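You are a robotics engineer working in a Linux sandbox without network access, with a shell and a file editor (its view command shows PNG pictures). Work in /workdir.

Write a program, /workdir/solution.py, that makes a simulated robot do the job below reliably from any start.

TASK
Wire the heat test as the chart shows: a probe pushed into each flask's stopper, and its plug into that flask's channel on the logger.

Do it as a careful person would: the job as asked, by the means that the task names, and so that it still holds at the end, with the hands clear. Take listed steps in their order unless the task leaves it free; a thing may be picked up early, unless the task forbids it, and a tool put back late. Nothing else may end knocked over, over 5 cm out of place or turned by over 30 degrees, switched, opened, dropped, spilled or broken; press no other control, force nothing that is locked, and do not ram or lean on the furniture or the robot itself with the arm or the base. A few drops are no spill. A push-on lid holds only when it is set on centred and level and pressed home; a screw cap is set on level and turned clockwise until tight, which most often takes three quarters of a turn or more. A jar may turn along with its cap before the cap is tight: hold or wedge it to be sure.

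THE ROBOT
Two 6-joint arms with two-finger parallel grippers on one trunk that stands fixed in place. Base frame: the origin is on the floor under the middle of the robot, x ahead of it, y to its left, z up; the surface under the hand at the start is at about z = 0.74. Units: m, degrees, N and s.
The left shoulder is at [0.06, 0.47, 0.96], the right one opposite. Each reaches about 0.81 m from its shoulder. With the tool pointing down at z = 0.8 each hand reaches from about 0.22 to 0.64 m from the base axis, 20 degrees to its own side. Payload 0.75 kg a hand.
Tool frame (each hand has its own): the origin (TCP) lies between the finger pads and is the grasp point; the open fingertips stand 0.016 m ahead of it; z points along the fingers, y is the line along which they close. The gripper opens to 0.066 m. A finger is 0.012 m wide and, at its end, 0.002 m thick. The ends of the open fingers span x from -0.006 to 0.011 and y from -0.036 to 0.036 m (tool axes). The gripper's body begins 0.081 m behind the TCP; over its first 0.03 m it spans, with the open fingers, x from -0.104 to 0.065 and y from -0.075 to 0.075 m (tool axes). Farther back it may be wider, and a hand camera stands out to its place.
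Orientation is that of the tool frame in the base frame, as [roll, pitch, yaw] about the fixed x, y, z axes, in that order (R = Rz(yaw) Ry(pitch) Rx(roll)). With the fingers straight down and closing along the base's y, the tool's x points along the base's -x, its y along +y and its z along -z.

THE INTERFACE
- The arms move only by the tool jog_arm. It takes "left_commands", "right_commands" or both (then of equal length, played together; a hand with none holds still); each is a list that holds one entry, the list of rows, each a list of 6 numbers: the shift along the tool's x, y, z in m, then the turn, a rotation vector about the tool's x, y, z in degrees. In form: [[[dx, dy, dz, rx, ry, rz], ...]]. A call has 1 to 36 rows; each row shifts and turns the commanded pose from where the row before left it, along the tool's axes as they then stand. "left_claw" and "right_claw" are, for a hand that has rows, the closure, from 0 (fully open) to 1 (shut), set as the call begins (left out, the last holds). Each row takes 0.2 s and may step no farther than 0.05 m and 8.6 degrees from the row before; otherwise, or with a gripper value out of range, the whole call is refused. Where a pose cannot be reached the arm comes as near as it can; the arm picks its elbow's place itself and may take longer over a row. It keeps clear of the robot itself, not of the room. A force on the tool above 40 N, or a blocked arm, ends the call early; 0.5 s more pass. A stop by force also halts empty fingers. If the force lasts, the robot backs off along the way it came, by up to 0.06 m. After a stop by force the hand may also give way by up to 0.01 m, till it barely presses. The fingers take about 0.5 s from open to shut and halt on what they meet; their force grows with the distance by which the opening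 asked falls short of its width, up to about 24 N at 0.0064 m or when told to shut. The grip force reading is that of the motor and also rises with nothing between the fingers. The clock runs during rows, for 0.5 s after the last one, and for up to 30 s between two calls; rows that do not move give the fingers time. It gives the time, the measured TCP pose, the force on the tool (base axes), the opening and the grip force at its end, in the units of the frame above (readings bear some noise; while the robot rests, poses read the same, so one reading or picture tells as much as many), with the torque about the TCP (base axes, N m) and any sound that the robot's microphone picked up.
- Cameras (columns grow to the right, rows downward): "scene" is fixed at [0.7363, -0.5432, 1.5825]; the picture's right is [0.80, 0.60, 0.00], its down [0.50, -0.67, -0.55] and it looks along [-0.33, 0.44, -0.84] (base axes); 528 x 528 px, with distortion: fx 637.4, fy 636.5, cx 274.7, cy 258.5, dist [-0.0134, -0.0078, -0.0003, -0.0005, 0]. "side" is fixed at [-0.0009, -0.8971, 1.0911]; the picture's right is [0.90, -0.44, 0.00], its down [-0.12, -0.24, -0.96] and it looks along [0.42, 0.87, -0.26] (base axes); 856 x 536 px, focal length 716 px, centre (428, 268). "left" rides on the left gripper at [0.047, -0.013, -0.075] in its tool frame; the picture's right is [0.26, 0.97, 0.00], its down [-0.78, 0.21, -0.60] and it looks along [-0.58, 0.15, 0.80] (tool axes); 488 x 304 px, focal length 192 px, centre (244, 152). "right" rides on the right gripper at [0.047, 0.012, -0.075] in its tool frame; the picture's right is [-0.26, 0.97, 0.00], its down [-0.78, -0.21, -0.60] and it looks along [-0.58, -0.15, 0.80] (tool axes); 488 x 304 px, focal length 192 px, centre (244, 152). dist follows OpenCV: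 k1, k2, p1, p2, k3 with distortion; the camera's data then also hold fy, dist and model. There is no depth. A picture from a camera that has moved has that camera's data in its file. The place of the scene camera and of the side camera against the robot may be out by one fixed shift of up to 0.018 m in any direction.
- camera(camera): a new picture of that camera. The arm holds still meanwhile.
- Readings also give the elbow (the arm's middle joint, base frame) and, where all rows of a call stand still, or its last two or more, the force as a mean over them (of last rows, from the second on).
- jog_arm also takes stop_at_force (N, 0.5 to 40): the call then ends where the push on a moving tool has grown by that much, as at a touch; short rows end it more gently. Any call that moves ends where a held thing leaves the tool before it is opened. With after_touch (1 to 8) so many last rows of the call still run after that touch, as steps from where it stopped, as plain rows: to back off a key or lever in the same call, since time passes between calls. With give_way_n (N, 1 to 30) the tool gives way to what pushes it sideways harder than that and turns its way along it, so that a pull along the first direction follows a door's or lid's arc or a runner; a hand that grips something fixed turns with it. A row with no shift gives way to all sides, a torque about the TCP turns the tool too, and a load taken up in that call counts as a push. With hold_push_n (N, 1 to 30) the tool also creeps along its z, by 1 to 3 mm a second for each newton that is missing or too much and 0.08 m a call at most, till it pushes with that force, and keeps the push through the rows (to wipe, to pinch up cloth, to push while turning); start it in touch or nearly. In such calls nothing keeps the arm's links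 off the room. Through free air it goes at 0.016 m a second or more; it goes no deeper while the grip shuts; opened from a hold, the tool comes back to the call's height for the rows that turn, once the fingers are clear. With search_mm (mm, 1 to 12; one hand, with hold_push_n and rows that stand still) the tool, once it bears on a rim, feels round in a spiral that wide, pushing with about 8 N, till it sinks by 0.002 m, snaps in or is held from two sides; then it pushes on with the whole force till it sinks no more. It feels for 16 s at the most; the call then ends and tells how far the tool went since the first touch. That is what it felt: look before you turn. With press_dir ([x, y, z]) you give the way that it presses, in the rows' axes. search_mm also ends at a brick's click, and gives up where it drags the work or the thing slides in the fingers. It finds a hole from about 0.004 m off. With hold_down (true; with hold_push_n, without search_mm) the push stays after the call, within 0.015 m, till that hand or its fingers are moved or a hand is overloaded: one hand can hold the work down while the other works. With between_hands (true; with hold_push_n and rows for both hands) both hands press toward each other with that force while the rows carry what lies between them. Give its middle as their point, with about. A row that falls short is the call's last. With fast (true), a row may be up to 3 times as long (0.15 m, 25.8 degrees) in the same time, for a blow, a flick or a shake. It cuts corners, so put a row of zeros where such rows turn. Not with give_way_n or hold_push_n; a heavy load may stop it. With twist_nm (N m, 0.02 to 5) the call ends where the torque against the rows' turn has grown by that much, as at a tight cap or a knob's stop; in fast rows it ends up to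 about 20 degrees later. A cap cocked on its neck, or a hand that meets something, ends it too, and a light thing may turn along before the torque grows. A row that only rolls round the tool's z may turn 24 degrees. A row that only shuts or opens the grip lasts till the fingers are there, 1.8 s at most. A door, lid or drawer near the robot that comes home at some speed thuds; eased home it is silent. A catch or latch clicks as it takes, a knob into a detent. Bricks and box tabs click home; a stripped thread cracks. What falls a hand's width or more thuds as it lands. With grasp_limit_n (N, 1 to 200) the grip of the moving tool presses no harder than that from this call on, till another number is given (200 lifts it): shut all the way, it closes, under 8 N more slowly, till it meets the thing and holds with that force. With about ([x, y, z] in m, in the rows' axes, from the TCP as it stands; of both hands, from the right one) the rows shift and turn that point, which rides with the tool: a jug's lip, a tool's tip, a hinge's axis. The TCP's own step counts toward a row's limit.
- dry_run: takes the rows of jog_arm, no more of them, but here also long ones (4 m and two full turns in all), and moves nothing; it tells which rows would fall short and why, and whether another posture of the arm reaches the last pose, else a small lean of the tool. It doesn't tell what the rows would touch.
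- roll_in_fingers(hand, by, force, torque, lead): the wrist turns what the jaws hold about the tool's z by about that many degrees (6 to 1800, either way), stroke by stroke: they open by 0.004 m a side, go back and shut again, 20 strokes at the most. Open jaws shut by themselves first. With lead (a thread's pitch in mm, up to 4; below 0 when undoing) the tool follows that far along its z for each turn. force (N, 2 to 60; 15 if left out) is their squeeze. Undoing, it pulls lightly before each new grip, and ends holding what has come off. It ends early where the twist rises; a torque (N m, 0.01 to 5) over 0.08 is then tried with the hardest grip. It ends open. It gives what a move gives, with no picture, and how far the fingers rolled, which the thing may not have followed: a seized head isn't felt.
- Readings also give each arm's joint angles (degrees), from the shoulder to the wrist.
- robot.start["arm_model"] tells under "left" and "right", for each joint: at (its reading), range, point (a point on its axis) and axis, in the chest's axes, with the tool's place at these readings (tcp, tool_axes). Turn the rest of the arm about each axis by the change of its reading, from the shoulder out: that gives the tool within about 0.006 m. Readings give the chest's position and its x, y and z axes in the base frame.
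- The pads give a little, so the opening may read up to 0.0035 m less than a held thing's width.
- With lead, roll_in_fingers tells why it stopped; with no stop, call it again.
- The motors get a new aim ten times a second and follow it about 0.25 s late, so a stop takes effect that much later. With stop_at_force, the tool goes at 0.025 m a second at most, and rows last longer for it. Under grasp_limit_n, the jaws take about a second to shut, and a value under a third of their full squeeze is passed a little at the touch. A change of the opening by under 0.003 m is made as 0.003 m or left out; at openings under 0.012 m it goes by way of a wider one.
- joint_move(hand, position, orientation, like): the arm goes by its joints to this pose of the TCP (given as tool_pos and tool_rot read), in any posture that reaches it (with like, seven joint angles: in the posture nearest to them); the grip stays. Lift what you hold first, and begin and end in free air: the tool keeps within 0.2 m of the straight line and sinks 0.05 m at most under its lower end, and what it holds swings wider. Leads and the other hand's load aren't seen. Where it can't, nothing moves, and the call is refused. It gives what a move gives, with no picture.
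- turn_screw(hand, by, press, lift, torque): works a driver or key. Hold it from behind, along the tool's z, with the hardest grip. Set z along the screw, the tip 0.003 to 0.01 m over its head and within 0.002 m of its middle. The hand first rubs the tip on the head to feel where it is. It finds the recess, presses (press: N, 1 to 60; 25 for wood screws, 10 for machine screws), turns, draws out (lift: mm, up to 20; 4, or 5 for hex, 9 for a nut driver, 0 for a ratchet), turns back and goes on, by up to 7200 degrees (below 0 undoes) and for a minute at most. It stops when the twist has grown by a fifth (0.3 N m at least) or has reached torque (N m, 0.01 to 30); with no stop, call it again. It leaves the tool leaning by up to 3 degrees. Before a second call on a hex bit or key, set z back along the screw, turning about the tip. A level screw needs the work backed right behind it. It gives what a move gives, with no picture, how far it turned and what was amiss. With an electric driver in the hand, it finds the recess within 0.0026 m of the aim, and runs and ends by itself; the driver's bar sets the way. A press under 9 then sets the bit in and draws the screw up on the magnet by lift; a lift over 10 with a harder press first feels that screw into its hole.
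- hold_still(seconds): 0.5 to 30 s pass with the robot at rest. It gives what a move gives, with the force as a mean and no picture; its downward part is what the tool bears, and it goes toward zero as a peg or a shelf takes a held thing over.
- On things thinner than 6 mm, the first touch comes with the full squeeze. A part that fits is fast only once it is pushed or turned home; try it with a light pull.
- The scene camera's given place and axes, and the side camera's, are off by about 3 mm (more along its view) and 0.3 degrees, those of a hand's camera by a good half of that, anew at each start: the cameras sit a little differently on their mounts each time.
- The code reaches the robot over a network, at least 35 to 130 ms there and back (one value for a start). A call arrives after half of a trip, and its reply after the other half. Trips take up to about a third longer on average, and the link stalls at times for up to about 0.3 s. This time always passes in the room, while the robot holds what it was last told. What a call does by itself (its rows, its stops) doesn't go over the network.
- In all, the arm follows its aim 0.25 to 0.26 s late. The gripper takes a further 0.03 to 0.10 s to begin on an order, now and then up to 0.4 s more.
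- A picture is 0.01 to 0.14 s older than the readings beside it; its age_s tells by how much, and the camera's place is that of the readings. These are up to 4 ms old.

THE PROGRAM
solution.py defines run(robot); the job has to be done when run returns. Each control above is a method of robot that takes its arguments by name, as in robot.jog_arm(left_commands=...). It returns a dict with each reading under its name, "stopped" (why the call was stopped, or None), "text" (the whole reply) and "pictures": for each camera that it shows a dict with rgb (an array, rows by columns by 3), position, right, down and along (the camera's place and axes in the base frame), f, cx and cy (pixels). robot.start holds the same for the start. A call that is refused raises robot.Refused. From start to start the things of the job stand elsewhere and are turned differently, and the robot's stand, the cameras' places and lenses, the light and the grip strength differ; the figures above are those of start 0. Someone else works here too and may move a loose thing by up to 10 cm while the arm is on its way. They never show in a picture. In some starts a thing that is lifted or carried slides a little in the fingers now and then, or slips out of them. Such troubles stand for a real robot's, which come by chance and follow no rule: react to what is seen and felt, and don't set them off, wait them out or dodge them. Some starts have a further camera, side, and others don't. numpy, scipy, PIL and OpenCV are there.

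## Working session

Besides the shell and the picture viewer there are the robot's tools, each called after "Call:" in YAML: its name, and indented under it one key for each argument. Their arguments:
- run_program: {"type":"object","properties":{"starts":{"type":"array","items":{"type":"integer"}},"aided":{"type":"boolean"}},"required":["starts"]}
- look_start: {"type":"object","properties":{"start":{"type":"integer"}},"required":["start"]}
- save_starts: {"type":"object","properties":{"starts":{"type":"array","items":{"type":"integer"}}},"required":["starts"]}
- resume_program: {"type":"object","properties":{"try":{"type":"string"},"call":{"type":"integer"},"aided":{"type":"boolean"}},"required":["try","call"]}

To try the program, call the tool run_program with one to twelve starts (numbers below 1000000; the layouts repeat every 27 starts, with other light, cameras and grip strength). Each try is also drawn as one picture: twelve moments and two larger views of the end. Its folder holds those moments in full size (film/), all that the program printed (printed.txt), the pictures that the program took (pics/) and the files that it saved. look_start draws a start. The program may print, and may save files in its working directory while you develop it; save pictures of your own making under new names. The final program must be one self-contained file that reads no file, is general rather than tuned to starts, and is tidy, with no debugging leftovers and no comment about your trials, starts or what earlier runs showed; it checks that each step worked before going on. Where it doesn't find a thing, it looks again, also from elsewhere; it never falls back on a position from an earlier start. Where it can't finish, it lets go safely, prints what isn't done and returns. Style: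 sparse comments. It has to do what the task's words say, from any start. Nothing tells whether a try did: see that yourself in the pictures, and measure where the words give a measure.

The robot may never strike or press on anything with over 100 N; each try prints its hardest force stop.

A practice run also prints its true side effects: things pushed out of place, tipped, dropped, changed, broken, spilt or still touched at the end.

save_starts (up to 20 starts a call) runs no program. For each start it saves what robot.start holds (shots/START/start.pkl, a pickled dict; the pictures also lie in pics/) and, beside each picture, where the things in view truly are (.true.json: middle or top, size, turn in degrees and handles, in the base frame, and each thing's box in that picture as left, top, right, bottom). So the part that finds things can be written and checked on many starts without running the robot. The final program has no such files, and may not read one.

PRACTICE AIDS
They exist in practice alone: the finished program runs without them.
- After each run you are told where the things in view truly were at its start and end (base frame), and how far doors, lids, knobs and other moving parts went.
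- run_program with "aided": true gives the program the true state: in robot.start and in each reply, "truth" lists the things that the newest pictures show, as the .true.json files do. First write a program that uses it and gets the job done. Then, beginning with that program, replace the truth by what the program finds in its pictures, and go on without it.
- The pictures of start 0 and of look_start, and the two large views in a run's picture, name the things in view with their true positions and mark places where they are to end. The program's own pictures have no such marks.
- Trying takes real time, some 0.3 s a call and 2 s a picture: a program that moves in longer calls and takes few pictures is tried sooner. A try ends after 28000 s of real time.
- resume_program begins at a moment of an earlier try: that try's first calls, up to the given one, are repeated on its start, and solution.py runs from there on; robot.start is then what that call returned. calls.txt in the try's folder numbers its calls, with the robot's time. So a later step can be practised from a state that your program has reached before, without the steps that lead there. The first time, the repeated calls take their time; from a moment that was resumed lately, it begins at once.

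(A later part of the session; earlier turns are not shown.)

```bash
cd /workdir; wc -l src/*.py; cat src/g_fit.py; cat src/f_grasp.py
```

```text
    85 src/a_geom.py
   191 src/b_arm.py
   148 src/c_shot.py
   304 src/d_find.py
   116 src/d_read.py
   231 src/e_room.py
   239 src/f_grasp.py
   264 src/g_fit.py
   227 src/h_loose.py
   236 src/i_job.py
  2041 total


def upright(yaw, hold):
    """The hand's orientation that points a held part straight down."""
    R = aimed(yaw, np.arctan2(hold.axis[0], hold.axis[2]))
    return rotation(np.cross(R @ hold.axis, -Z)) @ R


def approaches(arm, kind, spot, hold):
    """Yaws for going into an opening, the degrees of joint travel that each leaves, and its joint angles."""
    yaws = np.radians(np.arange(-60, 61, 5))
    R = np.array([upright(yaw, hold) for yaw in yaws])
    high, low = (arm.solve(placed(hold.front, spot + up * Z, R)) for up in (kind.pin + 0.02, 0.008))
    return yaws, np.minimum(arm.kin.room(high), arm.kin.room(low)) / DEG, low


def working_tilts(arm, kind, spot):
    """The tilts of grasp, best first, with which a part reaches an opening at ease."""
    slack = {tilt: approaches(arm, kind, spot, grasp_pose(kind, Z, X, Grasp(tilt * DEG, 0, 0, 0.005))[1])[1].max()
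             for tilt in WORKING_TILTS + (38,)}
    return [tilt for tilt in slack if slack[tilt] > min(17, max(slack.values()) - 3)][:3]


def lead_over(room, arm, stopper):
    """A point, in a stopper's frame, of a lead that hangs in the probe's way; None unless three views agree on one."""
    disc = level_sheet(np.zeros(3), 0.012, 0.0015).reshape(-1, 3)
    column = disc[length(disc) < 0.0106] + np.arange(0.002, 0.045, 0.0015)[:, None, None] * Z
    points = np.vstack([column + t * (Z - 0.8 * X) for t in (0, 0.01, 0.02)]).reshape(-1, 3)
    arm.jaws(arm.OPENING)
    for side, up, tilt in ((1, 0.05, 45), (-1, 0.05, 45), (0, 0.085, 38)):
        view = placed(FINGERTIPS, np.array([-0.085, 0.035 * side, up]), aimed(-side * 15 * DEG, tilt * DEG))
        room.travel(arm, stopper @ view)
        shot, places = arm.shoot(), apply(stopper, points)
        points = points[shot.sees(places) & (orange(shot.sample(places)) > 0.7)]
        debug('over', len(points), shot.sees(places).mean().round(2))
        if len(points) < 10:
            return None
    return points[points[:, 2] >= np.median(points[:, 2])].mean(0)


def clear_stopper(room, arm, hole):
    """Move any lead that hangs over a stopper round its front, to the side that is away from the logger."""
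    x, y, _ = hole - arm.kin.shoulder
    stopper, back = pose(hole, turn(Z, 0.5 * np.arctan2(y, x))), np.array([-0.04, 0, 0.03])
    for _ in range(3):
        lead = lead_over(room, arm, stopper)
        if lead is None:
            return
        debug('lead over hole', (lead * 1e3).round())
        grip, aside = (placed(FINGERTIPS - 0.01 * Z, np.r_[place, max(lead[2], 0.016)], aimed(0, 50 * DEG))
                       for place in (lead[:2], (-0.028, 0.029)))
        arm.jaws(0.04)
        room.travel(arm, stopper @ shifted(grip, back))
        arm.glide(stopper @ grip)
        arm.jaws(0)
        debug('width', arm.width)
        if arm.width < 0.006:
            arm.glide(stopper @ aside)
        arm.jaws(GAPE if arm.width < 0.006 else 0.045)
        arm.glide(shifted(arm.tool(), stopper[:3, :3] @ back))


class Fitting:
    """Puts the part that an arm holds into the opening at a spot."""

    def __init__(self, room, arm, kind, spot, hold, tip_seen):
        self.room, self.arm, self.kind, self.spot = room, arm, kind, spot
        self.sag, self.tip_seen, self.rear = arm.sag(), tip_seen, 0
        yaws, slack, low = approaches(arm, kind, spot, hold)
        ok = np.flatnonzero(slack > 2)
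        if not len(ok):
            raise Trouble(f'the opening for a {kind.name} is out of reach')
        gap = room.clearance(arm, low[ok], GAPE, alone=True)
        worth = np.minimum(slack[ok], 25) - 0.2 * abs(yaws[ok] / DEG) + 3000 * np.minimum(gap, 0.008)
        self.yaw = yaws[ok[worth.argmax()]]
        self.ahead, self.aside = heading(self.yaw), heading(self.yaw + arm.sign * np.pi / 2)
        self.take(hold)
        debug('yaw', round(self.yaw / DEG), 'slack', slack[yaws == self.yaw].round(), 'gap', gap[yaws[ok] == self.yaw])

    def take(self, hold):
        self.hold, self.tip, self.R = hold, hold.front + self.kind.pin * hold.axis, upright(self.yaw, hold)
        if not 0.007 < (hold.front - FINGERTIPS + 0.004 * X) @ hold.axis < self.kind.body - 0.006:
            raise Trouble(f'a {self.kind.name} has slid in the fingers')

    def where(self):
        return apply(self.arm.tool(), self.tip)

    def at(self, place):
        return placed(self.tip, place, self.R)

    def hovering(self):
        """A pose well above the opening."""
        T = self.at(self.spot + np.outer([0.13, 0.1, 0.07], Z) - 0.04 * self.ahead)
        return T[(self.arm.kin.room(self.arm.solve(T)) > 3 * DEG).argmax()]

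    def swing_in(self, tether):
        """Come to the opening from the side of the lead's other end, so that the lead trails clear of the pin."""
        load = part_points(self.kind, *self.hold)
        for before in (0.1, 0.07):
            T = self.at(self.spot + 0.05 * Z - before * self.ahead - 0.07 * self.aside)
            stops = self.room.route(self.arm, T, load, tether)
            if stops:
                return self.room.follow(self.arm, stops, 0.022)

    def line_up(self, tether, short):
        """Hold the tip before plain ground beside the opening and measure both; None if one is in doubt."""
        shots = []
        sight = self.R @ unit(self.tip - self.arm.eye()[:3, 3])
        aside = np.sign(self.kind.beside) * (self.kind.opening[0] * 1.7 + 0.006) * self.aside
        for side, back in ((1, 0.05), (-0.9, 0.04), (1, 0.03)):
            T = self.at(self.spot + side * aside - back * sight - short * self.kind.pin * self.ahead)
            if not shots:
                self.room.travel(self.arm, T, part_points(self.kind, *self.hold), tether)
            self.arm.glide(T)
            shots.append(self.arm.shoot())
        if not self.arm.holds():
            raise Trouble(f'a {self.kind.name} has slipped out')
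        hold, tip_seen = measure_hold(shots, self.kind, self.hold)
        moved = length(hold.front + self.kind.pin * hold.axis - self.tip)
        debug('tip moved', round(moved * 1e3, 1), tip_seen, self.tip_seen)
        if tip_seen or moved > 0.003 or not self.tip_seen:
            self.take(hold)
            self.tip_seen = tip_seen
        self.rear = rear_shift(shots, self.kind, self.hold)
        near = self.spot
        if self.kind is PLUG:
            near = self.room.socket_seen(shots, self.spot)
            if length(near - self.spot) > 0.01:
                shift = (near - self.spot) * [1, 1, 0]
                self.room.sockets, self.spot = self.room.sockets + shift, self.spot + shift
                return None
        seen = [(shot, find_spot(shot, near, self.kind.opening, 0.009, 3)) for shot in shots]
        debug('spots', [None if s is None else ((s - self.spot) * 1e3).round(1).tolist()[:2] for _, s in seen])
        seen = [(shot.origin, unit(spot - shot.origin)) for shot, spot in seen if spot is not None]
        if len(seen) >= 2 and self.tip_seen and moved < 0.006:
            return np.median([origin + ray * (ray @ (self.spot - origin)) for origin, ray in seen], 0)

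    def press(self, axis, force, by):
        """Step down while bearing on the tip with a force; returns how far it sank."""
        arm, start = self.arm, self.where()
        T = self.at(np.r_[(start + axis)[:2] / 2, start[2] - by])
        arm.move(arm.solve(T), 0.006, self.sag + arm.sag_under(self.tip, force))
        return (start - self.where())[2]

    def tap(self, place, floor):
        """Let the tip down on a place; True if it goes on to the floor instead of bearing."""
        self.arm.glide(self.at(place + 0.008 * Z))
        self.arm.settle(self.at(place + 0.005 * Z), self.tip, 0.0015, 2)
        self.sag, pressed = self.arm.sag(), 0
        while pressed < (0.005 if self.arm.force[2] > 5 else 0.01) and self.where()[2] > floor:
            if self.arm.losing_grip():
                self.lift_off()
                raise Trouble(f'a {self.kind.name} is slipping')
            height = self.where()[2] - 0.0018
            self.arm.glide(self.at(np.r_[place[:2], height]), 0.004)
            pressed = max(0, pressed + min(self.where()[2] - height, 0.002))
        debug('tap', local(self, self.where() - place), self.arm.force)
        return self.where()[2] <= floor

    def lift_off(self):
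        self.arm.relax(self.sag)
        self.arm.glide(self.at(self.where() + 0.005 * Z))

    def find_mouth(self, spot):
        """Touch down beside the opening, and see from there where the tip has to go; None if the part has shifted."""
        if self.tap(spot + self.kind.beside * self.aside - 0.06 * self.kind.pin * self.ahead, spot[2] - 0.008):
            self.lift_off()
            return None
        level, shot = self.where()[2], self.arm.shoot()
        self.lift_off()
        sight = unit(spot - shot.origin)
        mouth = find_spot(shot, spot + sight * (level - spot[2]) / sight[2], self.kind.opening, 0.005, 3)
        shift = rear_shift([shot], self.kind, self.hold) - self.rear
        debug('mouth', None if mouth is None else local(self, mouth - spot), 'shift', round(shift * 1e3, 1))
        if abs(shift) > 0.0015 or level > spot[2] + 0.005:
            return None
        if self.kind is PROBE:
            self.take(hold_at_touch(shot, self.hold) or self.hold)
        return mouth

    def feel_for(self, mouth, doubt):
        """Tap where the opening is likeliest, ruling out each place that bears; True once the tip is in."""
        spring = (0.0007 + 0.022 * self.kind.pin) * unit((self.arm.kin.shoulder - mouth) * [1, 1, 0])
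        points, floor = level_sheet(mouth, 0.007, 0.00025), mouth[2] - self.kind.play
        chance = np.exp(-(length(points - mouth - np.mean([spring] + self.arm.offsets, 0)) / doubt) ** 2)
        for _ in range(6):
            place = points.reshape(-1, 3)[ndimage.gaussian_filter(chance, 3).argmax()]
            self.tap(place, floor)
            for force in (5, 6, 7, 8):
                tip = self.where()
                if floor < tip[2] < mouth[2] - 0.3 * self.kind.play and length((tip - place)[:2]) < 0.003:
                    self.press(tip, -force * Z, self.kind.play / 2)
                    debug('  chamfer', local(self, self.where() - mouth))
            debug('  aim', local(self, place - mouth), 'at', local(self, self.where() - mouth))
            if length((self.where() - place)[:2]) > 0.0045:  # the part has turned in the fingers
                self.lift_off()
                return False
            if self.where()[2] <= floor:
                self.spot = place
                self.arm.offsets.append(((place + self.where()) / 2 - mouth) * [1, 1, 0])
                return True
            chance *= 1 - 0.85 * np.exp(-(length((points - (place + self.where()) / 2)[..., :2]) / 0.0011) ** 4)
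            self.lift_off()
        return False

    def enter(self, tether):
        """Get the tip into the opening, whose place is then known."""
        for short, doubt in zip((0.12, 0.12, 0.02, 0.22, 0.12), (0.0019, 0.0028, 0.0022, 0.0036, 0.0028)):
            spot = self.line_up(tether, short)
            mouth = None if spot is None else self.find_mouth(spot)
            if mouth is not None and self.feel_for(mouth, doubt):
                return
        raise Trouble(f'a {self.kind.name} did not find its opening')

    def push(self):
        """Push straight down, rocking the part when it sticks; True if it snapped home."""
        force, sunk, snapped = 3, 0.002, False
        for step in range(70):
            rock = 0.4 * max(force - 7, 0) * heading(self.yaw + np.pi + 2.4 * step)
            sunk = self.press(self.spot, rock - force * Z, np.clip(1.5 * sunk, 0.001, 0.005))
            force = max(0, force + 3 - 1200 * sunk)
            short = self.where()[2] - self.spot[2] + self.kind.pin
            debug('  push', local(self, self.where() - self.spot), self.arm.force, round(force), (rotation_vector(self.arm.tool()[:3, :3] @ self.R.T) / DEG).round(1), self.arm.snapped)
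            if length((self.where() - self.spot)[:2]) > 0.008:
                self.lift_off()
                raise Trouble(f'a {self.kind.name} went past its opening')
            if snapped or short < -0.005 or force > (17 if short < 0.001 else 27) or length(self.arm.force) > 32:
                break
            snapped = self.arm.snapped
        return snapped or self.arm.snapped

    def let_go(self):
        """Open the fingers and draw them back from around the standing part."""
        self.arm.relax(self.sag)
        self.arm.jaws(GAPE)
        self.arm.glide(shifted(self.arm.tool(), 0.004 * Z - 0.03 * self.ahead))
        self.arm.glide(shifted(self.arm.tool(), 0.01 * Z - 0.04 * self.ahead), 0.02)

    def seat(self):
        """Push the part home and let go; take a new grip and push again while it stands proud."""
        snapped, before = False, np.inf
        for _ in range(4):
            snapped |= self.push()
            self.let_go()
            self.arm.jaws(self.arm.OPENING)
            try:
                proud = stands_proud(self.arm.shoot(), self.kind, self.spot)
            except Trouble:
                if snapped:
                    return True
                raise
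            debug('seat', snapped, round(proud * 1e3, 1))
            if proud < 0.0015 + 0.0006 * snapped or (snapped and before - 0.001 < proud < 0.004):
                return True
            before = proud
            T = self.at(self.spot + (proud - self.kind.pin) * Z)
            self.arm.jaws(GAPE)
            self.arm.glide(shifted(T, 0.002 * Z - 0.025 * self.ahead))
            self.arm.glide(T)
            self.arm.settle(T, self.hold.front, 0.001)
            self.sag = self.arm.sag()
            self.arm.jaws(0)
        self.let_go()
        return False


Grasp = namedtuple('Grasp', 'tilt bank skew depth')
Hold = namedtuple('Hold', 'front axis')
Held = namedtuple('Held', 'number grasp hold')
GAPE, NARROW = 0.027, 0.019
FINGERTIPS = 0.016 * Z
SETBACK = 0.014
WORKING_TILTS = 43, 46, 40
MM = 4  # samples in a millimetre of a strip


def grasp_pose(kind, centre, axis, grasp):
    """The tool pose for a grasp, with the camera on the side of the tip; also where the part then lies in the hand."""
    tilt, bank, skew, depth = (np.asarray(v, float) for v in grasp)
    R = aimed(np.arctan2(axis[..., 1], axis[..., 0]) + np.pi + skew, -tilt, bank)
    along = np.stack([np.cos(tilt), 0 * tilt, np.sin(tilt)], -1)
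    share = ramp(tilt, 0, 25 * DEG)[..., None]
    pinch = FINGERTIPS + (0.002 - 0.006 * share) * X - depth[..., None] * np.cross(along, Y)
    setback = kind.body / 2 + share * (SETBACK - kind.body / 2)
    T = pose(centre + axis * (kind.body / 2 - setback) - (R @ pinch[..., None])[..., 0], R)
    return T, Hold(pinch + setback * along, along)


def peering(arm, T, height):
    """A pose above a grasp from which the camera sees the part between the fingers."""
    return backed_off(T, height) @ pose(-0.1 * arm.sign * height * Y)


def part_points(kind, front, axis):
    return front + np.linspace(-kind.body - BOOT, kind.pin, 9)[:, None] * axis


def grasp_depth(bank, gape):
    """How far past a part's axis the fingertips get before the lower one meets the table."""
    return np.minimum((RADIUS - (gape / 2 - 0.0025) * np.sin(abs(bank))) / np.cos(bank), 0.0055)


def grasp_choices(working):
    """Grasps, best first, with the tilts that suit an insertion; without tilts, any that will do to shift a part."""
    tilts, banks, skews = (working, (0, 8, 15, 21), (0, 6)) if working else (
        (-20, 0, 20, 35), (0, 10, 20, 28, 35), (0, 12, 24))
    rows = np.array([(t, b * i, s * j) for t in tilts for b in banks for s in skews
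                     for i in (1, -1)[:1 + (b > 0)] for j in (1, -1)[:1 + (s > 0)]], float)
    cost = abs(rows - [tilts[0] if working else 15, 0, 0]) @ [1.5 if working else 0.3, 1.2, 1]
    tilt, bank, skew = np.radians(rows[np.argsort(cost)]).T
    return Grasp(tilt, bank, skew, grasp_depth(bank, GAPE)), np.sort(cost)


def plan_grasp(room, arm, kind, part, others, working, failed):
    """The cheapest grasp that is in reach and free of collision, with its cost; None if there is none."""
    grasps, cost = grasp_choices(working)
    for grasp in failed:
        cost = cost + 20 * np.exp(-(length(np.transpose(grasps[:3]) - grasp[:3]) / (12 * DEG)) ** 2)
    T, _ = grasp_pose(kind, part.centre, part.axis, grasps)
    q, above = arm.solve(T), arm.solve(peering(arm, T, 0.05))
    slack = np.minimum(arm.kin.room(q), arm.kin.room(above))
    ok = np.flatnonzero(slack > 4 * DEG)
    if not len(ok):
        return None
    gap = np.minimum(*(room.clearance(arm, joints[ok], GAPE, alone=True) for joints in (q, above)))
    cost = cost[ok] + 2000 * np.maximum(0.012 - gap, 0) + np.maximum(12 - slack[ok] / DEG, 0)
    hand = apply(T[ok], np.vstack([finger_points(GAPE), BODY]))
    for other in others:
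        near = rod_distance(hand, other.centre - 0.018 * other.axis, other.centre + 0.018 * other.axis, RADIUS).min(1)
        cost += 4000 * np.maximum(0.002 - near, 0)
    cost[gap < 0.0045] = np.inf
    best = cost.argmin()
    return (Grasp(*(v[ok[best]] for v in grasps)), cost[best]) if np.isfinite(cost[best]) else None


def lead_distance(points, part):
    """From points to the first stretch of a part's lead."""
    return rod_distance(points, part.centre - 0.03 * part.axis, part.centre - 0.2 * part.axis, 0)


def plan_place(loose, number, grasp, tether):
    """Where to lay a held part, near its old place, so that it is easy to take and leaves little slack to a tether."""
    room, arm, kind, part, others = loose.room, loose.arm, loose.kind, loose.parts[number], loose.others(number)
    x, y, angle = (v.ravel() for v in np.meshgrid(
        np.arange(0.24, 0.5, 0.02), np.arange(0.08, 0.51, 0.02), np.radians(np.arange(15, 121, 15))))
    centre, axis = np.c_[x, arm.sign * y, np.full(len(x), room.table + RADIUS)], heading(arm.sign * angle)
    spine = centre[:, None] + np.linspace(-0.04, kind.body / 2 + kind.pin, 6)[:, None] * axis[:, None]
    cost = length(centre - part.centre) + 0.02 * length(axis - part.axis) + 0.08 * length(axis - arm.sign * Y)
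    cost += 10 * np.maximum(0.02 - room.distance(spine).min(1), 0)
    things = np.vstack([room.clutter] + [part_points(kind, p.centre + p.axis * kind.body / 2, p.axis) for p in others])
    if len(things):
        cost += 10 * np.maximum(0.035 - KDTree(things).query(spine)[0].min(1), 0)
    for other in others:
        cost += 5 * np.maximum(0.025 - lead_distance(centre, other), 0)
    leads = find_leads(loose.shots, room.table)
    leads = leads[rod_distance(leads, part.centre + 0.03 * part.axis, part.centre - 0.08 * part.axis, 0.015) > 0]
    if len(leads):
        cost += 5 * np.maximum(0.02 - KDTree(leads).query(spine[:, 1:4])[0].min(1), 0)
    for place in loose.laid[number]:
        cost += 0.15 * np.exp(-(length(centre - place) / 0.05) ** 2)
    if tether is not None:
        slack = SPAN - length(centre - tether)
        cost += 20 * np.maximum(-slack, 0) + 1.3 * np.maximum(slack - 0.03, 0)
    # The springy lead may swing the part round once it is let go.
    working = Grasp(*(v[0] for v in grasp_choices(loose.tilts)[0]))
    for way, swing, refusal in ((grasp, 0, np.inf), (working, 0, np.inf), (working, -25, 0.12), (working, 25, 0.12)):
        T = grasp_pose(kind, centre, axis @ turn(Z, swing * DEG), way)[0]
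        slack = np.minimum(*(arm.kin.room(arm.solve(backed_off(T, up))) for up in (0, 0.05)))
        ok = (slack > 4 * DEG) & np.isfinite(cost)
        if ok.any():
            gap = room.clearance(arm, arm.solve(backed_off(T[ok], 0.015 if way is grasp else 0.003)), GAPE, alone=True)
            cost[ok] += np.minimum(refusal, np.maximum(12 * DEG - slack[ok], 0) + 40 * np.maximum(0.014 - gap, 0))
        cost[~ok] += refusal
    return Part(centre[cost.argmin()], axis[cost.argmin()], part.score) if np.isfinite(cost.min()) else part


def plan_hold_out(room, arm, grasp, anchor):
    """A hand pose that holds a probe up with its lead drawn out from an anchor."""
    away, up, swing = (v.ravel() for v in np.radians(np.meshgrid(
        np.arange(95, 131, 5), np.arange(6, 31, 4), np.arange(-45, 46, 15))))
    centre = anchor + SPAN * (heading(away) * np.cos(up)[:, None] + np.sin(up)[:, None] * Z)
    T, hold = grasp_pose(PROBE, centre, heading(away + swing), grasp)
    cost = 2 * abs(away - 105 * DEG) + abs(up - 20 * DEG) + 0.3 * abs(swing)
    ok = np.flatnonzero(arm.kin.room(arm.solve(T)) > 8 * DEG)
    if len(ok):
        ok = ok[room.clearance(arm, arm.solve(T[ok]), arm.width, part_points(PROBE, *hold), alone=True) > 0.03]
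    if not len(ok):
        raise Trouble('no free place to hold a probe')
    debug('hold out', centre[ok[cost[ok].argmin()]].round(2), round(cost[ok].min(), 2))
    return T[ok[cost[ok].argmin()]]


def window(profile, first, last):
    """Means over a window that runs from first to last samples ahead, along the first axis."""
    return np.roll(ndimage.uniform_filter1d(profile, last - first + 1, 0), -((first + last + 1) // 2), 0)


def part_strip(shots, kind, hold):
    """Points of the tool frame along and across a part, and how each picture shows them."""
    strip = sheet(hold.front - (kind.body + 0.04) * hold.axis - 0.012 * Y, hold.axis, Y,
                  (kind.body + kind.pin + 0.07, 0.0241), 0.001 / MM)
    rgb = np.stack([shot.sample(apply(shot.tool, strip)) for shot in shots], 2)
    tone = ndimage.gaussian_filter(np.sqrt(rgb), (1, 1, 0, 0))
    return strip, rgb, tone, np.median(length(window(tone, 1, MM) - window(tone, -MM, -1)), -1)


def rear_rim(kind, rgb, tone, step):
    """Row and lane of a strip at which the black boot meets the body."""
    light = ndimage.uniform_filter1d(np.median(tone.max(-1), -1), 2 * MM, 1)
    cable = ndimage.maximum_filter1d(np.median(orange(rgb), -1), 3 * MM, 1)
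    rim = np.minimum(window(light, MM, 5 * MM), window(light, 1, MM)) - np.maximum(
        window(light, -MM, -1), window(light, -9 * MM, -MM))
    rim = rim * (0.3 + window(cable, -17 * MM, -14 * MM))
    rim = ndimage.uniform_filter1d(rim, 5 * MM, 1)[22 * MM:58 * MM, 8 * MM:16 * MM]
    if rim.max() < 1:
        raise Trouble(f'the {kind.name} is not seen between the fingers')
    row, lane = np.add(np.unravel_index(rim.argmax(), rim.shape), (22 * MM, 8 * MM))
    return row - MM + step[row - MM:row + MM, lane - MM:lane + MM + 1].mean(1).argmax(), lane


def rear_shift(shots, kind, hold):
    """How far a part's rear end lies behind where the hold puts it."""
    return 0.04 - rear_rim(kind, *part_strip(shots, kind, hold)[1:])[0] / MM / 1000


def along_pin(shots, kind, hold):
    """The hold, shifted and swung sideways to where the pictures show the pin."""
    tone = part_strip(shots, kind, hold)[2]
    ridge = np.minimum(*(length(tone - np.roll(tone, k * 3 * MM, 1)) for k in (-1, 1)))
    ridge = ndimage.uniform_filter1d(np.minimum(ridge, 3).mean(-1), 2 * MM, 1)
    offset, slope, ahead = np.meshgrid(np.linspace(-2, 2, 17), np.linspace(-0.2, 0.2, 41),
                                       np.linspace(0.25, 0.85, 40) * kind.pin * 1000)
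    lanes = 12 + offset + slope * (ahead + SETBACK * 1000)
    score = ndimage.map_coordinates(ridge, [(kind.body * 1000 + 40 + ahead) * MM, lanes * MM], order=1).mean(-1)
    best = (score - 0.1 * offset[..., 0] ** 2 - 10 * slope[..., 0] ** 2).argmax()
    offset, slope = offset[..., 0].flat[best] / 1000, slope[..., 0].flat[best]
    debug('pin', round(offset * 1e3, 1), round(slope / DEG, 1), round(score.flat[best], 2))
    return Hold(hold.front + (offset + slope * SETBACK) * Y, unit(hold.axis + slope * Y))


def landmarks(shots, kind, hold, shortest=0.6):
    """Points of the tool frame in line with a held part's rear rim, front rim and tip; and how plain the tip was."""
    strip, rgb, tone, step = part_strip(shots, kind, hold)
    row, lane = rear_rim(kind, rgb, tone, step)
    first = row + round((kind.body * 1000 - 2) * MM)
    shoulders = step[first:first + 9 * MM][:, lane + np.r_[-4 * MM:-3 * MM + 1, 3 * MM:4 * MM + 1]]
    front = first + shoulders.mean(1).argmax()
    shaft, ahead = window(tone, -4 * MM, -MM), window(tone, 2, 2 * MM)
    sides = [np.roll(shaft, k * 3 * MM, 1) for k in (-1, 1)]
    end = np.min([length(shaft - other) for other in sides + [ahead]], 0)
    end += length(window(tone, -MM, -1) - window(tone, 1, MM))
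    end = np.median(end - np.mean([length(side - ahead) for side in sides], 0), -1)
    end = ndimage.gaussian_filter(end, (0.5, 2)) * np.exp(-(np.linspace(-12, 12, end.shape[1]) / 3) ** 2)
    first, last = (front + round(share * kind.pin * 1000 * MM) for share in (shortest, 1.3))
    end = end[first:last]
    tip = tuple(np.add(np.unravel_index(end.argmax(), end.shape), (first, 0)))
    debug('marks', np.round(np.array([(row, lane), (front, lane), tip]) / MM - [kind.body * 1000 + 40, 12], 2).tolist(), round(end.max(), 1))
    return np.array([strip[row, lane], strip[front, lane], strip[tip]]), end.max()


def measure_hold(shots, kind, hold):
    """Where the held part lies in the hand, starting from where it was thought to be; and whether its tip was seen."""
    eye, hold = shots[0].arm.eye()[:3, 3], along_pin(shots, kind, hold)
    marks, plainness = landmarks(shots, kind, hold)
    ways = np.array([hold.axis, Y, np.cross(Y, hold.axis)])

    def moved(x):
        axis = rotation(x[3] * Y) @ unit(hold.axis + x[4] * Y)
        return Hold(hold.front + x[:3] @ ways + SETBACK * (axis - hold.axis), axis)

    def misses(x, doubt):
        front, axis = moved(x)
        up = np.cross(Y, axis)
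        points = np.array([front - (kind.body + 0.0003) * axis + 0.0072 * up, front + 0.0061 * up,
                           front + (kind.pin - 0.0003) * axis])
        off = np.cross(unit(points - eye), unit(marks - eye)) / [[0.02, 0.003, 0.02], [0.02, 0.005, 0.02], [doubt] * 3]
        return np.r_[off.ravel(), x / [0.004, 0.001, 0.0012, 4 * DEG, 2 * DEG]]

    with_tip, without = (least_squares(misses, np.zeros(5), x_scale=[0.001] * 3 + [0.02] * 2, args=[doubt])
                         for doubt in (0.002, 1))
    tip_seen = plainness > 3.3 and with_tip.cost - without.cost < min(plainness - 2, 6)
    debug('hold', (with_tip.x[:3] * 1e3).round(1), (with_tip.x[3:] / DEG).round(1), round(with_tip.cost, 1), round(without.cost, 1), tip_seen)
    return moved((with_tip if tip_seen else without).x), tip_seen


def hold_at_touch(shot, hold):
    """A probe's hold, swung about the pinch to where its tip is seen to bear on a stopper; None if that is unclear."""
    marks, plainness = landmarks([shot], PROBE, along_pin([shot], PROBE, hold), 0.86)
    ray, thought = apply(shot.tool, marks[2]) - shot.origin, apply(shot.tool, hold.front + PROBE.pin * hold.axis)
    tip = shot.origin + ray * (thought - shot.origin)[2] / ray[2]
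    hidden = (orange(shot.sample(level_sheet(tip, 0.003, 0.001))) > 0.7).mean()
    debug('touch', ((tip - thought) * 1e3).round(1)[:2], round(plainness, 1), hidden.round(2))
    if plainness < 2.4 or hidden > 0.1 or abs((tip - thought) @ shot.tool[:3, 1]) > 0.0025:
        return None
    tip = apply(inverse(shot.tool), tip)
    axis = unit(tip - hold.front + SETBACK * hold.axis)
    return Hold(tip - PROBE.pin * axis, axis)


def stands_proud(shot, kind, spot):
    """How much higher than home a part stands in the opening at a spot."""
    into_hand = inverse(shot.tool)
    return rear_shift([shot], kind, Hold(apply(into_hand, spot), into_hand[:3, :3] @ -Z))
```

```bash
cd /workdir; cat src/h_loose.py src/i_job.py
```

```text
class Loose:
    """The parts of one kind that are not yet in place, each under a number that stays with it, and their arm."""

    def __init__(self, room, kind, arm):
        self.room, self.kind, self.arm = room, kind, arm
        self.parts, self.seen, self.shots = {}, set(), []
        self.failed, self.laid = defaultdict(list), defaultdict(list)
        self.missed = np.zeros(3)
        self.held, self.tilts = None, WORKING_TILTS

    def prepare(self, index):
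        self.tilts = working_tilts(self.arm, self.kind, self.room.opening(self.kind, index))
        debug('tilts', self.kind.name, self.tilts)

    def note(self, shots, count):
        """Number the parts that these pictures show, and keep numbers for those still to be found."""
        centre = np.array([0.38, 0.32 * self.arm.sign, self.room.table + RADIUS])
        parts = distinct([part for shot in shots if shot.arm is self.arm
                          for part in self.find(shot, centre, (0.22, 0.32))])
        self.parts = dict(enumerate((parts + [Part(centre, self.arm.sign * Y, 0)] * count)[:count]))

    def others(self, number):
        return [part for n, part in self.parts.items() if n != number]

    def plan(self, number, working):
        return plan_grasp(self.room, self.arm, self.kind, self.parts[number], self.others(number),
                          self.tilts if working else (), self.failed[number])

    def awkward(self, number):
        return all(not plan or plan[1] > 50 for plan in (self.plan(number, False), self.plan(number, True)))

    def find(self, shot, centre, half):
        parts = find_parts(shot, self.kind, np.r_[centre[:2], self.room.table + RADIUS], half)
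        return [part for part in parts if part.score > 0.25 and self.room.in_sight(shot.origin, part.centre)]

    def look(self, points, used, found):
        """Take one more picture of some of these points; returns those that it could not show."""
        shot, rest = self.room.look_at(self.arm, points, used)
        if shot:
            self.shots.append(shot)
            found[:] = distinct(found + self.find(shot, shot.origin, 0.28))
        return rest

    def match(self, found):
        """Give the found parts their numbers, so that as few as possible have moved."""
        if not found:
            return {}
        numbers = list(self.parts)
        cost = [[np.sqrt(length(old.centre - new.centre) + 0.02 * length(old.axis - new.axis) + 0.002)
                 - 0.01 * new.score for new in found] for old in self.parts.values()]
        return {numbers[i]: found[j] for i, j in zip(*linear_sum_assignment(cost))}

    def scan(self, wanted):
        """Bring the places up to date, searching ever wider for the wanted parts; returns the numbers seen."""
        found, used, self.shots = [], [], []
        points = np.array([part.centre for part in self.parts.values()])
        while len(points) and len(found) < len(self.parts):
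            points = self.look(points, used, found)
        moved = [(self.parts[n].centre, part.centre) for n, part in self.match(found).items()]
        moved = [old for old, new in moved if length(new - old) > 0.05]
        if moved:
            self.look(np.array(moved), used, found)
        for reach, looks in ((0.0, 2), (0.12, 4), (0.35, 8), (1.0, 12)):
            missing = [number for number in self.parts if number not in self.match(found)]
            if not missing or (reach > 0.12 and not set(missing) & set(wanted)):
                break
            centres = np.array([self.parts[number].centre for number in missing])
            grid = sheet([0.2, -0.62, centres[0, 2]], X, Y, (0.56, 1.25), 0.05).reshape(-1, 3)
            near = length(grid[:, None] - centres).min(1) < reach
            points = np.vstack([centres, grid[near & (self.room.distance(grid) > 0)]])
            for _ in range(looks):
                if len(points) and len(found) < len(self.parts):
                    points = self.look(points, used, found)
        seen = self.match(found)
        debug('scan', self.kind.name, len(used), 'looks;', {n: ((seen[n].centre - p.centre)[:2] * 1e3).round().tolist() if n in seen else None for n, p in self.parts.items()}, len(found))
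        self.parts.update(seen)
        self.seen = set(seen)
        return self.seen

    def pinch(self, number, grasp):
        """Come down on a part, looking again on the way, shut the fingers on it and lift it a little."""
        arm, kind = self.arm, self.kind

        def above(height):
            part = self.parts[number]
            return peering(arm, grasp_pose(kind, part.centre, part.axis, grasp)[0], height)

        def look_again():
            old = self.parts[number]
            near = [part for part in self.find(arm.shoot(), old.centre, 0.012) if part.axis @ old.axis > 0.95]
            debug('refind', near and (((near[0].centre - old.centre) * 1e3).round(1), round(np.cross(old.axis, near[0].axis)[2] / DEG, 1), round(near[0].score, 1)))
            if near:
                self.parts[number] = near[0]
            elif length(old.centre - self.missed) > 0.006:
                self.missed = old.centre
                raise Trouble(f'a {kind.name} is not where it was')

        debug('== grasp', kind.name, number, self.parts[number].centre[:2], self.parts[number].axis[:2].round(2), (np.array(grasp[:3]) / DEG).round())
        hold = grasp_pose(kind, Z, X, grasp)[1]
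        self.failed[number].append(grasp)
        arm.jaws(GAPE)
        self.room.travel(arm, above(0.05))
        look_again()
        arm.glide(above(0.022))
        if arm.force[2] > 14:
            raise Trouble(f'something is in the way to a {kind.name}')
        look_again()
        arm.glide(above(0.006))
        arm.land(above(0), hold.front)
        if abs(grasp.bank) > 10 * DEG:
            grasp = grasp._replace(depth=grasp_depth(grasp.bank, NARROW))
            hold = grasp_pose(kind, Z, X, grasp)[1]
            arm.jaws(NARROW)
            arm.glide(above(0), 0.004)
            arm.land(above(0), hold.front)
        debug('down', ((apply(arm.tool(), hold.front) - apply(above(0), hold.front)) * 1e3).round(1), arm.force)
        arm.jaws(0)
        debug('width', arm.width)
        if not arm.holds():
            raise Trouble(f'the fingers did not close on a {kind.name} alone')
        self.held = Held(number, grasp, hold)
        arm.glide(backed_off(arm.tool(), 0.02))
        self.check_grip()
        self.failed[number].clear()

    def check_grip(self):
        if not self.arm.holds():
            self.held = None
            raise Trouble(f'a {self.kind.name} has slipped out')

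    def check_lead(self):
        self.check_grip()
        if length(self.arm.force[:2]) > 20:
            raise Trouble('a lead has caught on something')

    def where(self):
        """The middle of the held part."""
        front, axis = self.held.hold
        return apply(self.arm.tool(), front - self.kind.body / 2 * axis)

    def carry(self, T, tether=None):
        self.room.travel(self.arm, T, part_points(self.kind, *self.held.hold), tether)
        self.check_lead()

    def outward(self, centre):
        """The hand pose that holds the part at a place, with its tip to the hand's own side."""
        axes = heading(self.arm.sign * np.radians([90, 75, 60, 45]))
        T = grasp_pose(self.kind, np.array(centre), axes, self.held.grasp)[0]
        return T[(self.arm.kin.room(self.arm.solve(T)) > 8 * DEG).argmax()]

    def way(self, T, tether):
        """Joint angles, some centimetres apart, that carry the held part to a pose if the other hand makes room."""
        arm, steps = self.arm, [self.arm.q]
        stops = self.room.route(arm, T, part_points(self.kind, *self.held.hold), tether, alone=True)
        if not stops:
            raise Trouble(f'no free way for a {self.kind.name}')
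        for q in stops:
            far = length(arm.tool(q)[:3, 3] - arm.tool(steps[-1])[:3, 3])
            steps += list(np.linspace(steps[-1], q, 2 + int(far / 0.06))[1:])
        return steps[1:]

    def release(self):
        self.held = None
        self.arm.jaws(max(GAPE, self.arm.width + 0.005))
        self.room.rise(self.arm)

    def lay_down(self, tether=None):
        """Put the held part on a free place where it is easy to take."""
        self.check_grip()
        number, grasp, hold = self.held
        part = plan_place(self, number, grasp, tether)
        self.laid[number].append(part.centre)
        debug('lay', self.kind.name, number, part.centre[:2], part.axis[:2].round(2), tether is None or round(length(part.centre - tether), 2))
        T = grasp_pose(self.kind, part.centre, part.axis, grasp)[0]
        self.carry(backed_off(T, 0.035), tether)
        self.parts[number] = part
        self.arm.glide(backed_off(T, 0.012))
        self.arm.land(shifted(T, 0.001 * Z), hold.front)
        self.release()

    def pick_up(self, number):
        """Pick a part up in a way that suits its insertion, unless another is much easier."""
        fine, rough = self.plan(number, True), self.plan(number, False)
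        debug('plans', fine and round(fine[1]), rough and round(rough[1]))
        if not fine and not rough:
            raise Trouble(f'a {self.kind.name} lies where it cannot be gripped')
        self.pinch(number, (rough if not fine or (rough and fine[1] > rough[1] + 25) else fine)[0])

    def take(self, number, tether=None, working=True):
        """Get a part into the hand; if the hold is poor or unfit for its insertion, lay it down and take it anew."""
        if not self.held:
            self.pick_up(number)
        if self.arm.losing_grip() or (working and round(self.held.grasp.tilt / DEG) not in self.tilts):
            self.lay_down(tether)
            self.locate(number)
            fine = self.plan(number, True)
            if not fine:
                raise Trouble(f'a {self.kind.name} lies awkwardly')
            self.pinch(number, fine[0])

    def locate(self, number):
        if number not in self.scan([number]):
            raise Trouble(f'a {self.kind.name} was not found')

    def fitting(self, index):
        """Raise the held part, and see how it lies in the hand."""
        self.arm.glide(shifted(self.arm.tool(), max(self.room.table + 0.06 - self.where()[2], 0) * Z), 0.015)
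        for inward in (0, 0.06, 0.06):
            if inward:
                outward = unit(self.arm.sign * Y + (self.where()[0] - 0.33) / 0.1 * X)
                self.carry(shifted(self.arm.tool(), -inward * outward))
            self.check_grip()
            hold, tip_seen = measure_hold([self.arm.shoot()], self.kind, self.held.hold)
            if tip_seen or self.kind is PLUG:
                break
        return Fitting(self.room, self.arm, self.kind, self.room.opening(self.kind, index), hold, tip_seen)

    def insert(self, fitting, index, tether):
        """Put the held part into an opening; True if it went home."""
        fitting.enter(tether)
        home = fitting.seat()
        self.room.standing.append((self.kind, index))
        del self.parts[self.held.number]
        self.held = None
        return home


# x, y, z, yaw, tilt and bank of the left hand; the right one mirrors them.
SURVEY = [(0.30, 0.20, 1.05, 0, -10, 0), (0.40, 0.16, 1.04, -30, -15, 0), (0.42, 0.14, 1.00, -15, 20, 0),
          (0.34, 0.20, 1.00, 10, 35, 0), (0.42, 0.30, 1.08, -35, 30, 0), (0.36, 0.36, 1.12, -40, 0, -20),
          (0.42, 0.40, 1.02, 0, -15, 0), (0.28, 0.40, 1.00, 20, -20, 0), (0.30, 0.30, 0.98, -70, -35, 0),
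          (0.38, 0.26, 1.00, -90, -45, 0), (0.36, 0.18, 1.06, -90, -20, 20), (0.30, 0.14, 1.10, -45, 5, 15)]


def sweep(arm, offset):
    """Pictures of the table from many sides."""
    arm.jaws(arm.OPENING)
    shots = [arm.shoot()]
    for x, y, z, yaw, tilt, bank in SURVEY:
        R = aimed(arm.sign * yaw * DEG, tilt * DEG, arm.sign * bank * DEG)
        q = arm.solve(pose(np.add([x, y, z], offset) * [1, arm.sign, 1], R))
        if arm.kin.room(q) > -4 * DEG:
            arm.move(q, 0.035)
            shots.append(arm.shoot())
    return shots


def attempt(step, *args):
    """Run a step that the job can do without."""
    try:
        step(*args)
    except TROUBLES as trouble:
        print(f'Going on although {trouble}.')


class Job:
    def __init__(self, robot):
        self.arms = self.left, self.right = [Arm(robot, side) for side in ('left', 'right')]
        self.room = Room(self.arms)
        self.probes = self.plugs = None
        self.wiring = []
        self.partner = {}
        self.plugged = {}
        self.tries = Counter()
        self.undone = []

    def survey(self):
        """Calibrate both arms, find the logger, the flasks and the leads, and read the chart."""
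        for arm in self.arms:
            arm.move(arm.solve(parked(arm)), 0.035)
        for offset in ((0, 0, 0), (0.015, -0.03, 0.01), (-0.02, 0.03, 0.015), (0, -0.06, 0.02)):
            self.room, shots = Room(self.arms), []
            for arm in self.arms:
                shots += sweep(arm, offset)
                self.room.park(arm)
            try:
                return self.understand(shots)
            except TROUBLES as trouble:
                print(f'Looking again: {trouble}.')
        raise Trouble('the bench could not be made out')

    def understand(self, shots):
        room, points = self.room, calibrate(self.arms, shots)
        room.sockets = find_sockets(shots, np.array([0.52, -0.08, room.table + LOGGER_HEIGHT]), (0.17, 0.42))
        if room.sockets is None:
            raise Trouble('the logger was not found')
        room.table = np.median(room.sockets[:, 2]) - LOGGER_HEIGHT
        holes = find_flasks(shots, np.array([0.54, 0.22, room.table + FLASK_HEIGHT]), (0.16, 0.36))
        room.holes = sorted(holes, key=lambda hole: length(hole - room.sockets[0]))
        room.chart = find_chart(points, room.logger_frame())
        room.marks = top_marks(shots, room.logger_frame(), 0.14)[0]
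        room.clutter = find_clutter(shots, room.table)
        self.wiring = read_chart(shots, room)
        self.probes, self.plugs = Loose(room, PROBE, self.left), Loose(room, PLUG, self.right)
        for loose in (self.probes, self.plugs):
            loose.note(shots, len(self.wiring))
        debug('table', room.table, 'wiring', np.array(self.wiring).T.tolist(), [[p.centre[:2].round(3).tolist() for p in l.parts.values()] for l in (self.probes, self.plugs)])

    def tether(self, probe):
        """Where the other end of a probe's lead is held fast, if it is."""
        for socket, number in self.plugged.items():
            if number == probe:
                return self.room.sockets[socket] + (PLUG.body + BOOT) * Z
        return self.plugs.where() if self.plugs.held else None

    def next_plug(self):
        """The plug in sight whose lead lies farthest back, unless it is crowded or has given trouble.

        A lead under the logger may drag it round, so it is kept for the last socket, which stays in reach.
        """
        plugs = self.plugs

        def cost(number):
            centre = plugs.parts[number].centre
            crowded = any(lead_distance(centre, other) < 0.02 for other in plugs.others(number))
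            probe = self.probes.parts.get(self.partner.get(number))
            back = probe.centre[0] + 0.08 if probe else centre[0]
            covered = self.room.covers_lead(plugs.parts[number])
            return 0.1 * crowded + 0.5 * covered + 0.04 * self.tries[number] + plugs.awkward(number) - back

        if not plugs.scan([]) and not plugs.scan(plugs.parts):
            raise Trouble('a plug was not found')
        return min(plugs.seen, key=cost)

    def tug(self):
        """Lift the held plug until one probe follows; returns that probe's number."""
        probes, plugs = self.probes, self.plugs
        free = [n for n in probes.parts if n not in self.plugged.values()]
        if len(free) == 1:
            return free[0]
        for rise in (0.05, 0.04, 0.04, 0.03, 0.03, 0, 0, 0):
            before, known = dict(probes.parts), probes.seen
            away = unit((plugs.where() - np.mean([before[n].centre for n in free], 0)) * [0.3, 1, 0])
            plugs.carry(shifted(self.right.tool(), (0.018 if rise else 0.035) * away + rise * Z))
            known = known & probes.scan(free)
            gone = {n: (probes.parts[n].centre - before[n].centre) @ away for n in free}
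            first, second = sorted(free, key=gone.get)[::-1][:2]
            if known >= {first, second} and gone[second] > max(0.009, 0.4 * gone[first]):
                self.tries[plugs.held.number] += 4
                raise Trouble('another lead lies on the one that was lifted')
            if known >= set(free) and 0.009 < gone[first] < 0.06 and gone[second] < 0.4 * gone[first]:
                return first
        plugs.failed[plugs.held.number].append(plugs.held.grasp)
        raise Trouble('no single probe followed a plug')

    def draw_out(self, probe):
        """Move the held plug out of the other hand's way, and pull its probe into the open if it lies awkwardly.

        Once leads are wired this is a last resort: the probe may end up inside a loop of their slack.
        """
        probes, plugs = self.probes, self.plugs
        aside, height = probes.parts[probe].centre[1] - 0.48, self.room.table + 0.08
        if plugs.where()[1] > aside + 0.03:
            plugs.carry(plugs.outward([0.34, aside, height]))
        probes.locate(probe)
        for _ in range(2):
            x, y, _ = probes.parts[probe].centre
            harmless = length([x, y - 0.06] - self.left.kin.shoulder[:2]) < 0.62 and not self.plugged
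            if probes.awkward(probe) and (harmless or not probes.plan(probe, False)):
                front = 0.28 if x > 0.36 else 0.42
                plugs.carry(plugs.outward([front, y - np.sqrt(max((SPAN + 0.14) ** 2 - (x - front) ** 2, 0)), height]))
                probes.locate(probe)

    def carry_lead(self, probe_pose, plug_pose):
        """Carry both ends of a lead in turns, the probe going ahead as far as the lead allows."""

        def apart(left, right):
            return length((self.left.tool(left) - self.right.tool(right))[:3, 3])

        probe_way = self.probes.way(probe_pose, plug_pose[:3, 3])
        plug_way = self.plugs.way(plug_pose, self.probes.where())
        while probe_way or plug_way:
            if probe_way and plug_way:
                ahead = apart(probe_way[0], self.right.q) < max(SPAN + 0.01, apart(self.left.q, plug_way[0]))
            else:
                ahead = bool(probe_way)
            loose, way = (self.probes, probe_way) if ahead else (self.plugs, plug_way)
            loose.arm.move(way.pop(0), 0.022)
            debug('  carry', loose.kind.name, loose.where().round(2), round(length(self.probes.where() - self.plugs.where()), 2), loose.arm.force)
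            loose.check_lead()

    def plug_in(self, socket):
        """Take a lead by both ends; the probe is held out, so that the lead hangs clear of the logger."""
        room, probes, plugs = self.room, self.probes, self.plugs
        probes.scan(probes.parts)
        room.follow_logger(self.right)
        plug = self.next_plug()
        self.tries[plug] += 1
        plugs.take(plug)
        probe = self.partner[plug] = self.tug()  # anew each time, since probes that were dragged may be mixed up
        debug('partner', self.partner)
        fitting = plugs.fitting(socket)
        self.draw_out(probe)
        probes.take(probe, plugs.where(), working=False)
        anchor = fitting.spot + (PLUG.body + BOOT) * Z
        self.carry_lead(plan_hold_out(room, self.left, probes.held.grasp, anchor), fitting.hovering())
        home = plugs.insert(fitting, socket, probes.where())
        self.plugged[socket] = probe
        attempt(room.park, self.right)
        return home

    def probe_in(self, socket, flask):
        probes, probe = self.probes, self.plugged[socket]
        tether = self.tether(probe)
        if not probes.held:
            self.clear(flask)
            probes.locate(probe)
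        probes.take(probe, tether)
        fitting = probes.fitting(flask)
        fitting.swing_in(tether)
        return probes.insert(fitting, flask, tether)

    def clear(self, flask):
        """Free a stopper of the leads that pass it on their way to flasks farther on."""
        if any(kind is PROBE and index > flask for kind, index in self.room.standing):
            attempt(clear_stopper, self.room, self.left, self.room.holes[flask])
            self.free_hands()

    def free_hands(self):
        """Put down or let go of whatever the fingers have."""
        for loose in (self.probes, self.plugs):
            for _ in range(3):
                if loose.held:
                    attempt(loose.lay_down, self.tether(loose.held.number) if loose is self.probes else None)
            if loose.held or loose.arm.width < GAPE - 0.005:
                attempt(loose.release)
            attempt(self.room.rise, loose.arm)

    def persist(self, what, step, *args):
        """Try a step until it works, and note it if it does not."""
        for _ in range(12):
            try:
                if step(*args):
                    return
                break
            except TROUBLES as trouble:
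                print(f'Trying again with {what}: {trouble}.')
                self.free_hands()
        self.undone.append(what)

    def wire(self):
        for socket, flask in self.wiring:
            self.plugs.prepare(socket)
            self.probes.prepare(flask)
            self.clear(flask)
            self.persist(f'the plug for socket {socket + 1}', self.plug_in, socket)
            if socket in self.plugged:
                self.persist(f'the probe for socket {socket + 1}', self.probe_in, socket, flask)
        for arm in self.arms:
            attempt(self.room.park, arm)


def run(robot):
    job = Job(robot)
    try:
        job.survey()
    except Trouble as trouble:
        print(f'Nothing is wired: {trouble}.')
        return
    job.wire()
    print('Not done: ' + ', '.join(job.undone) + '.' if job.undone else 'All leads are wired as the chart shows.')
```

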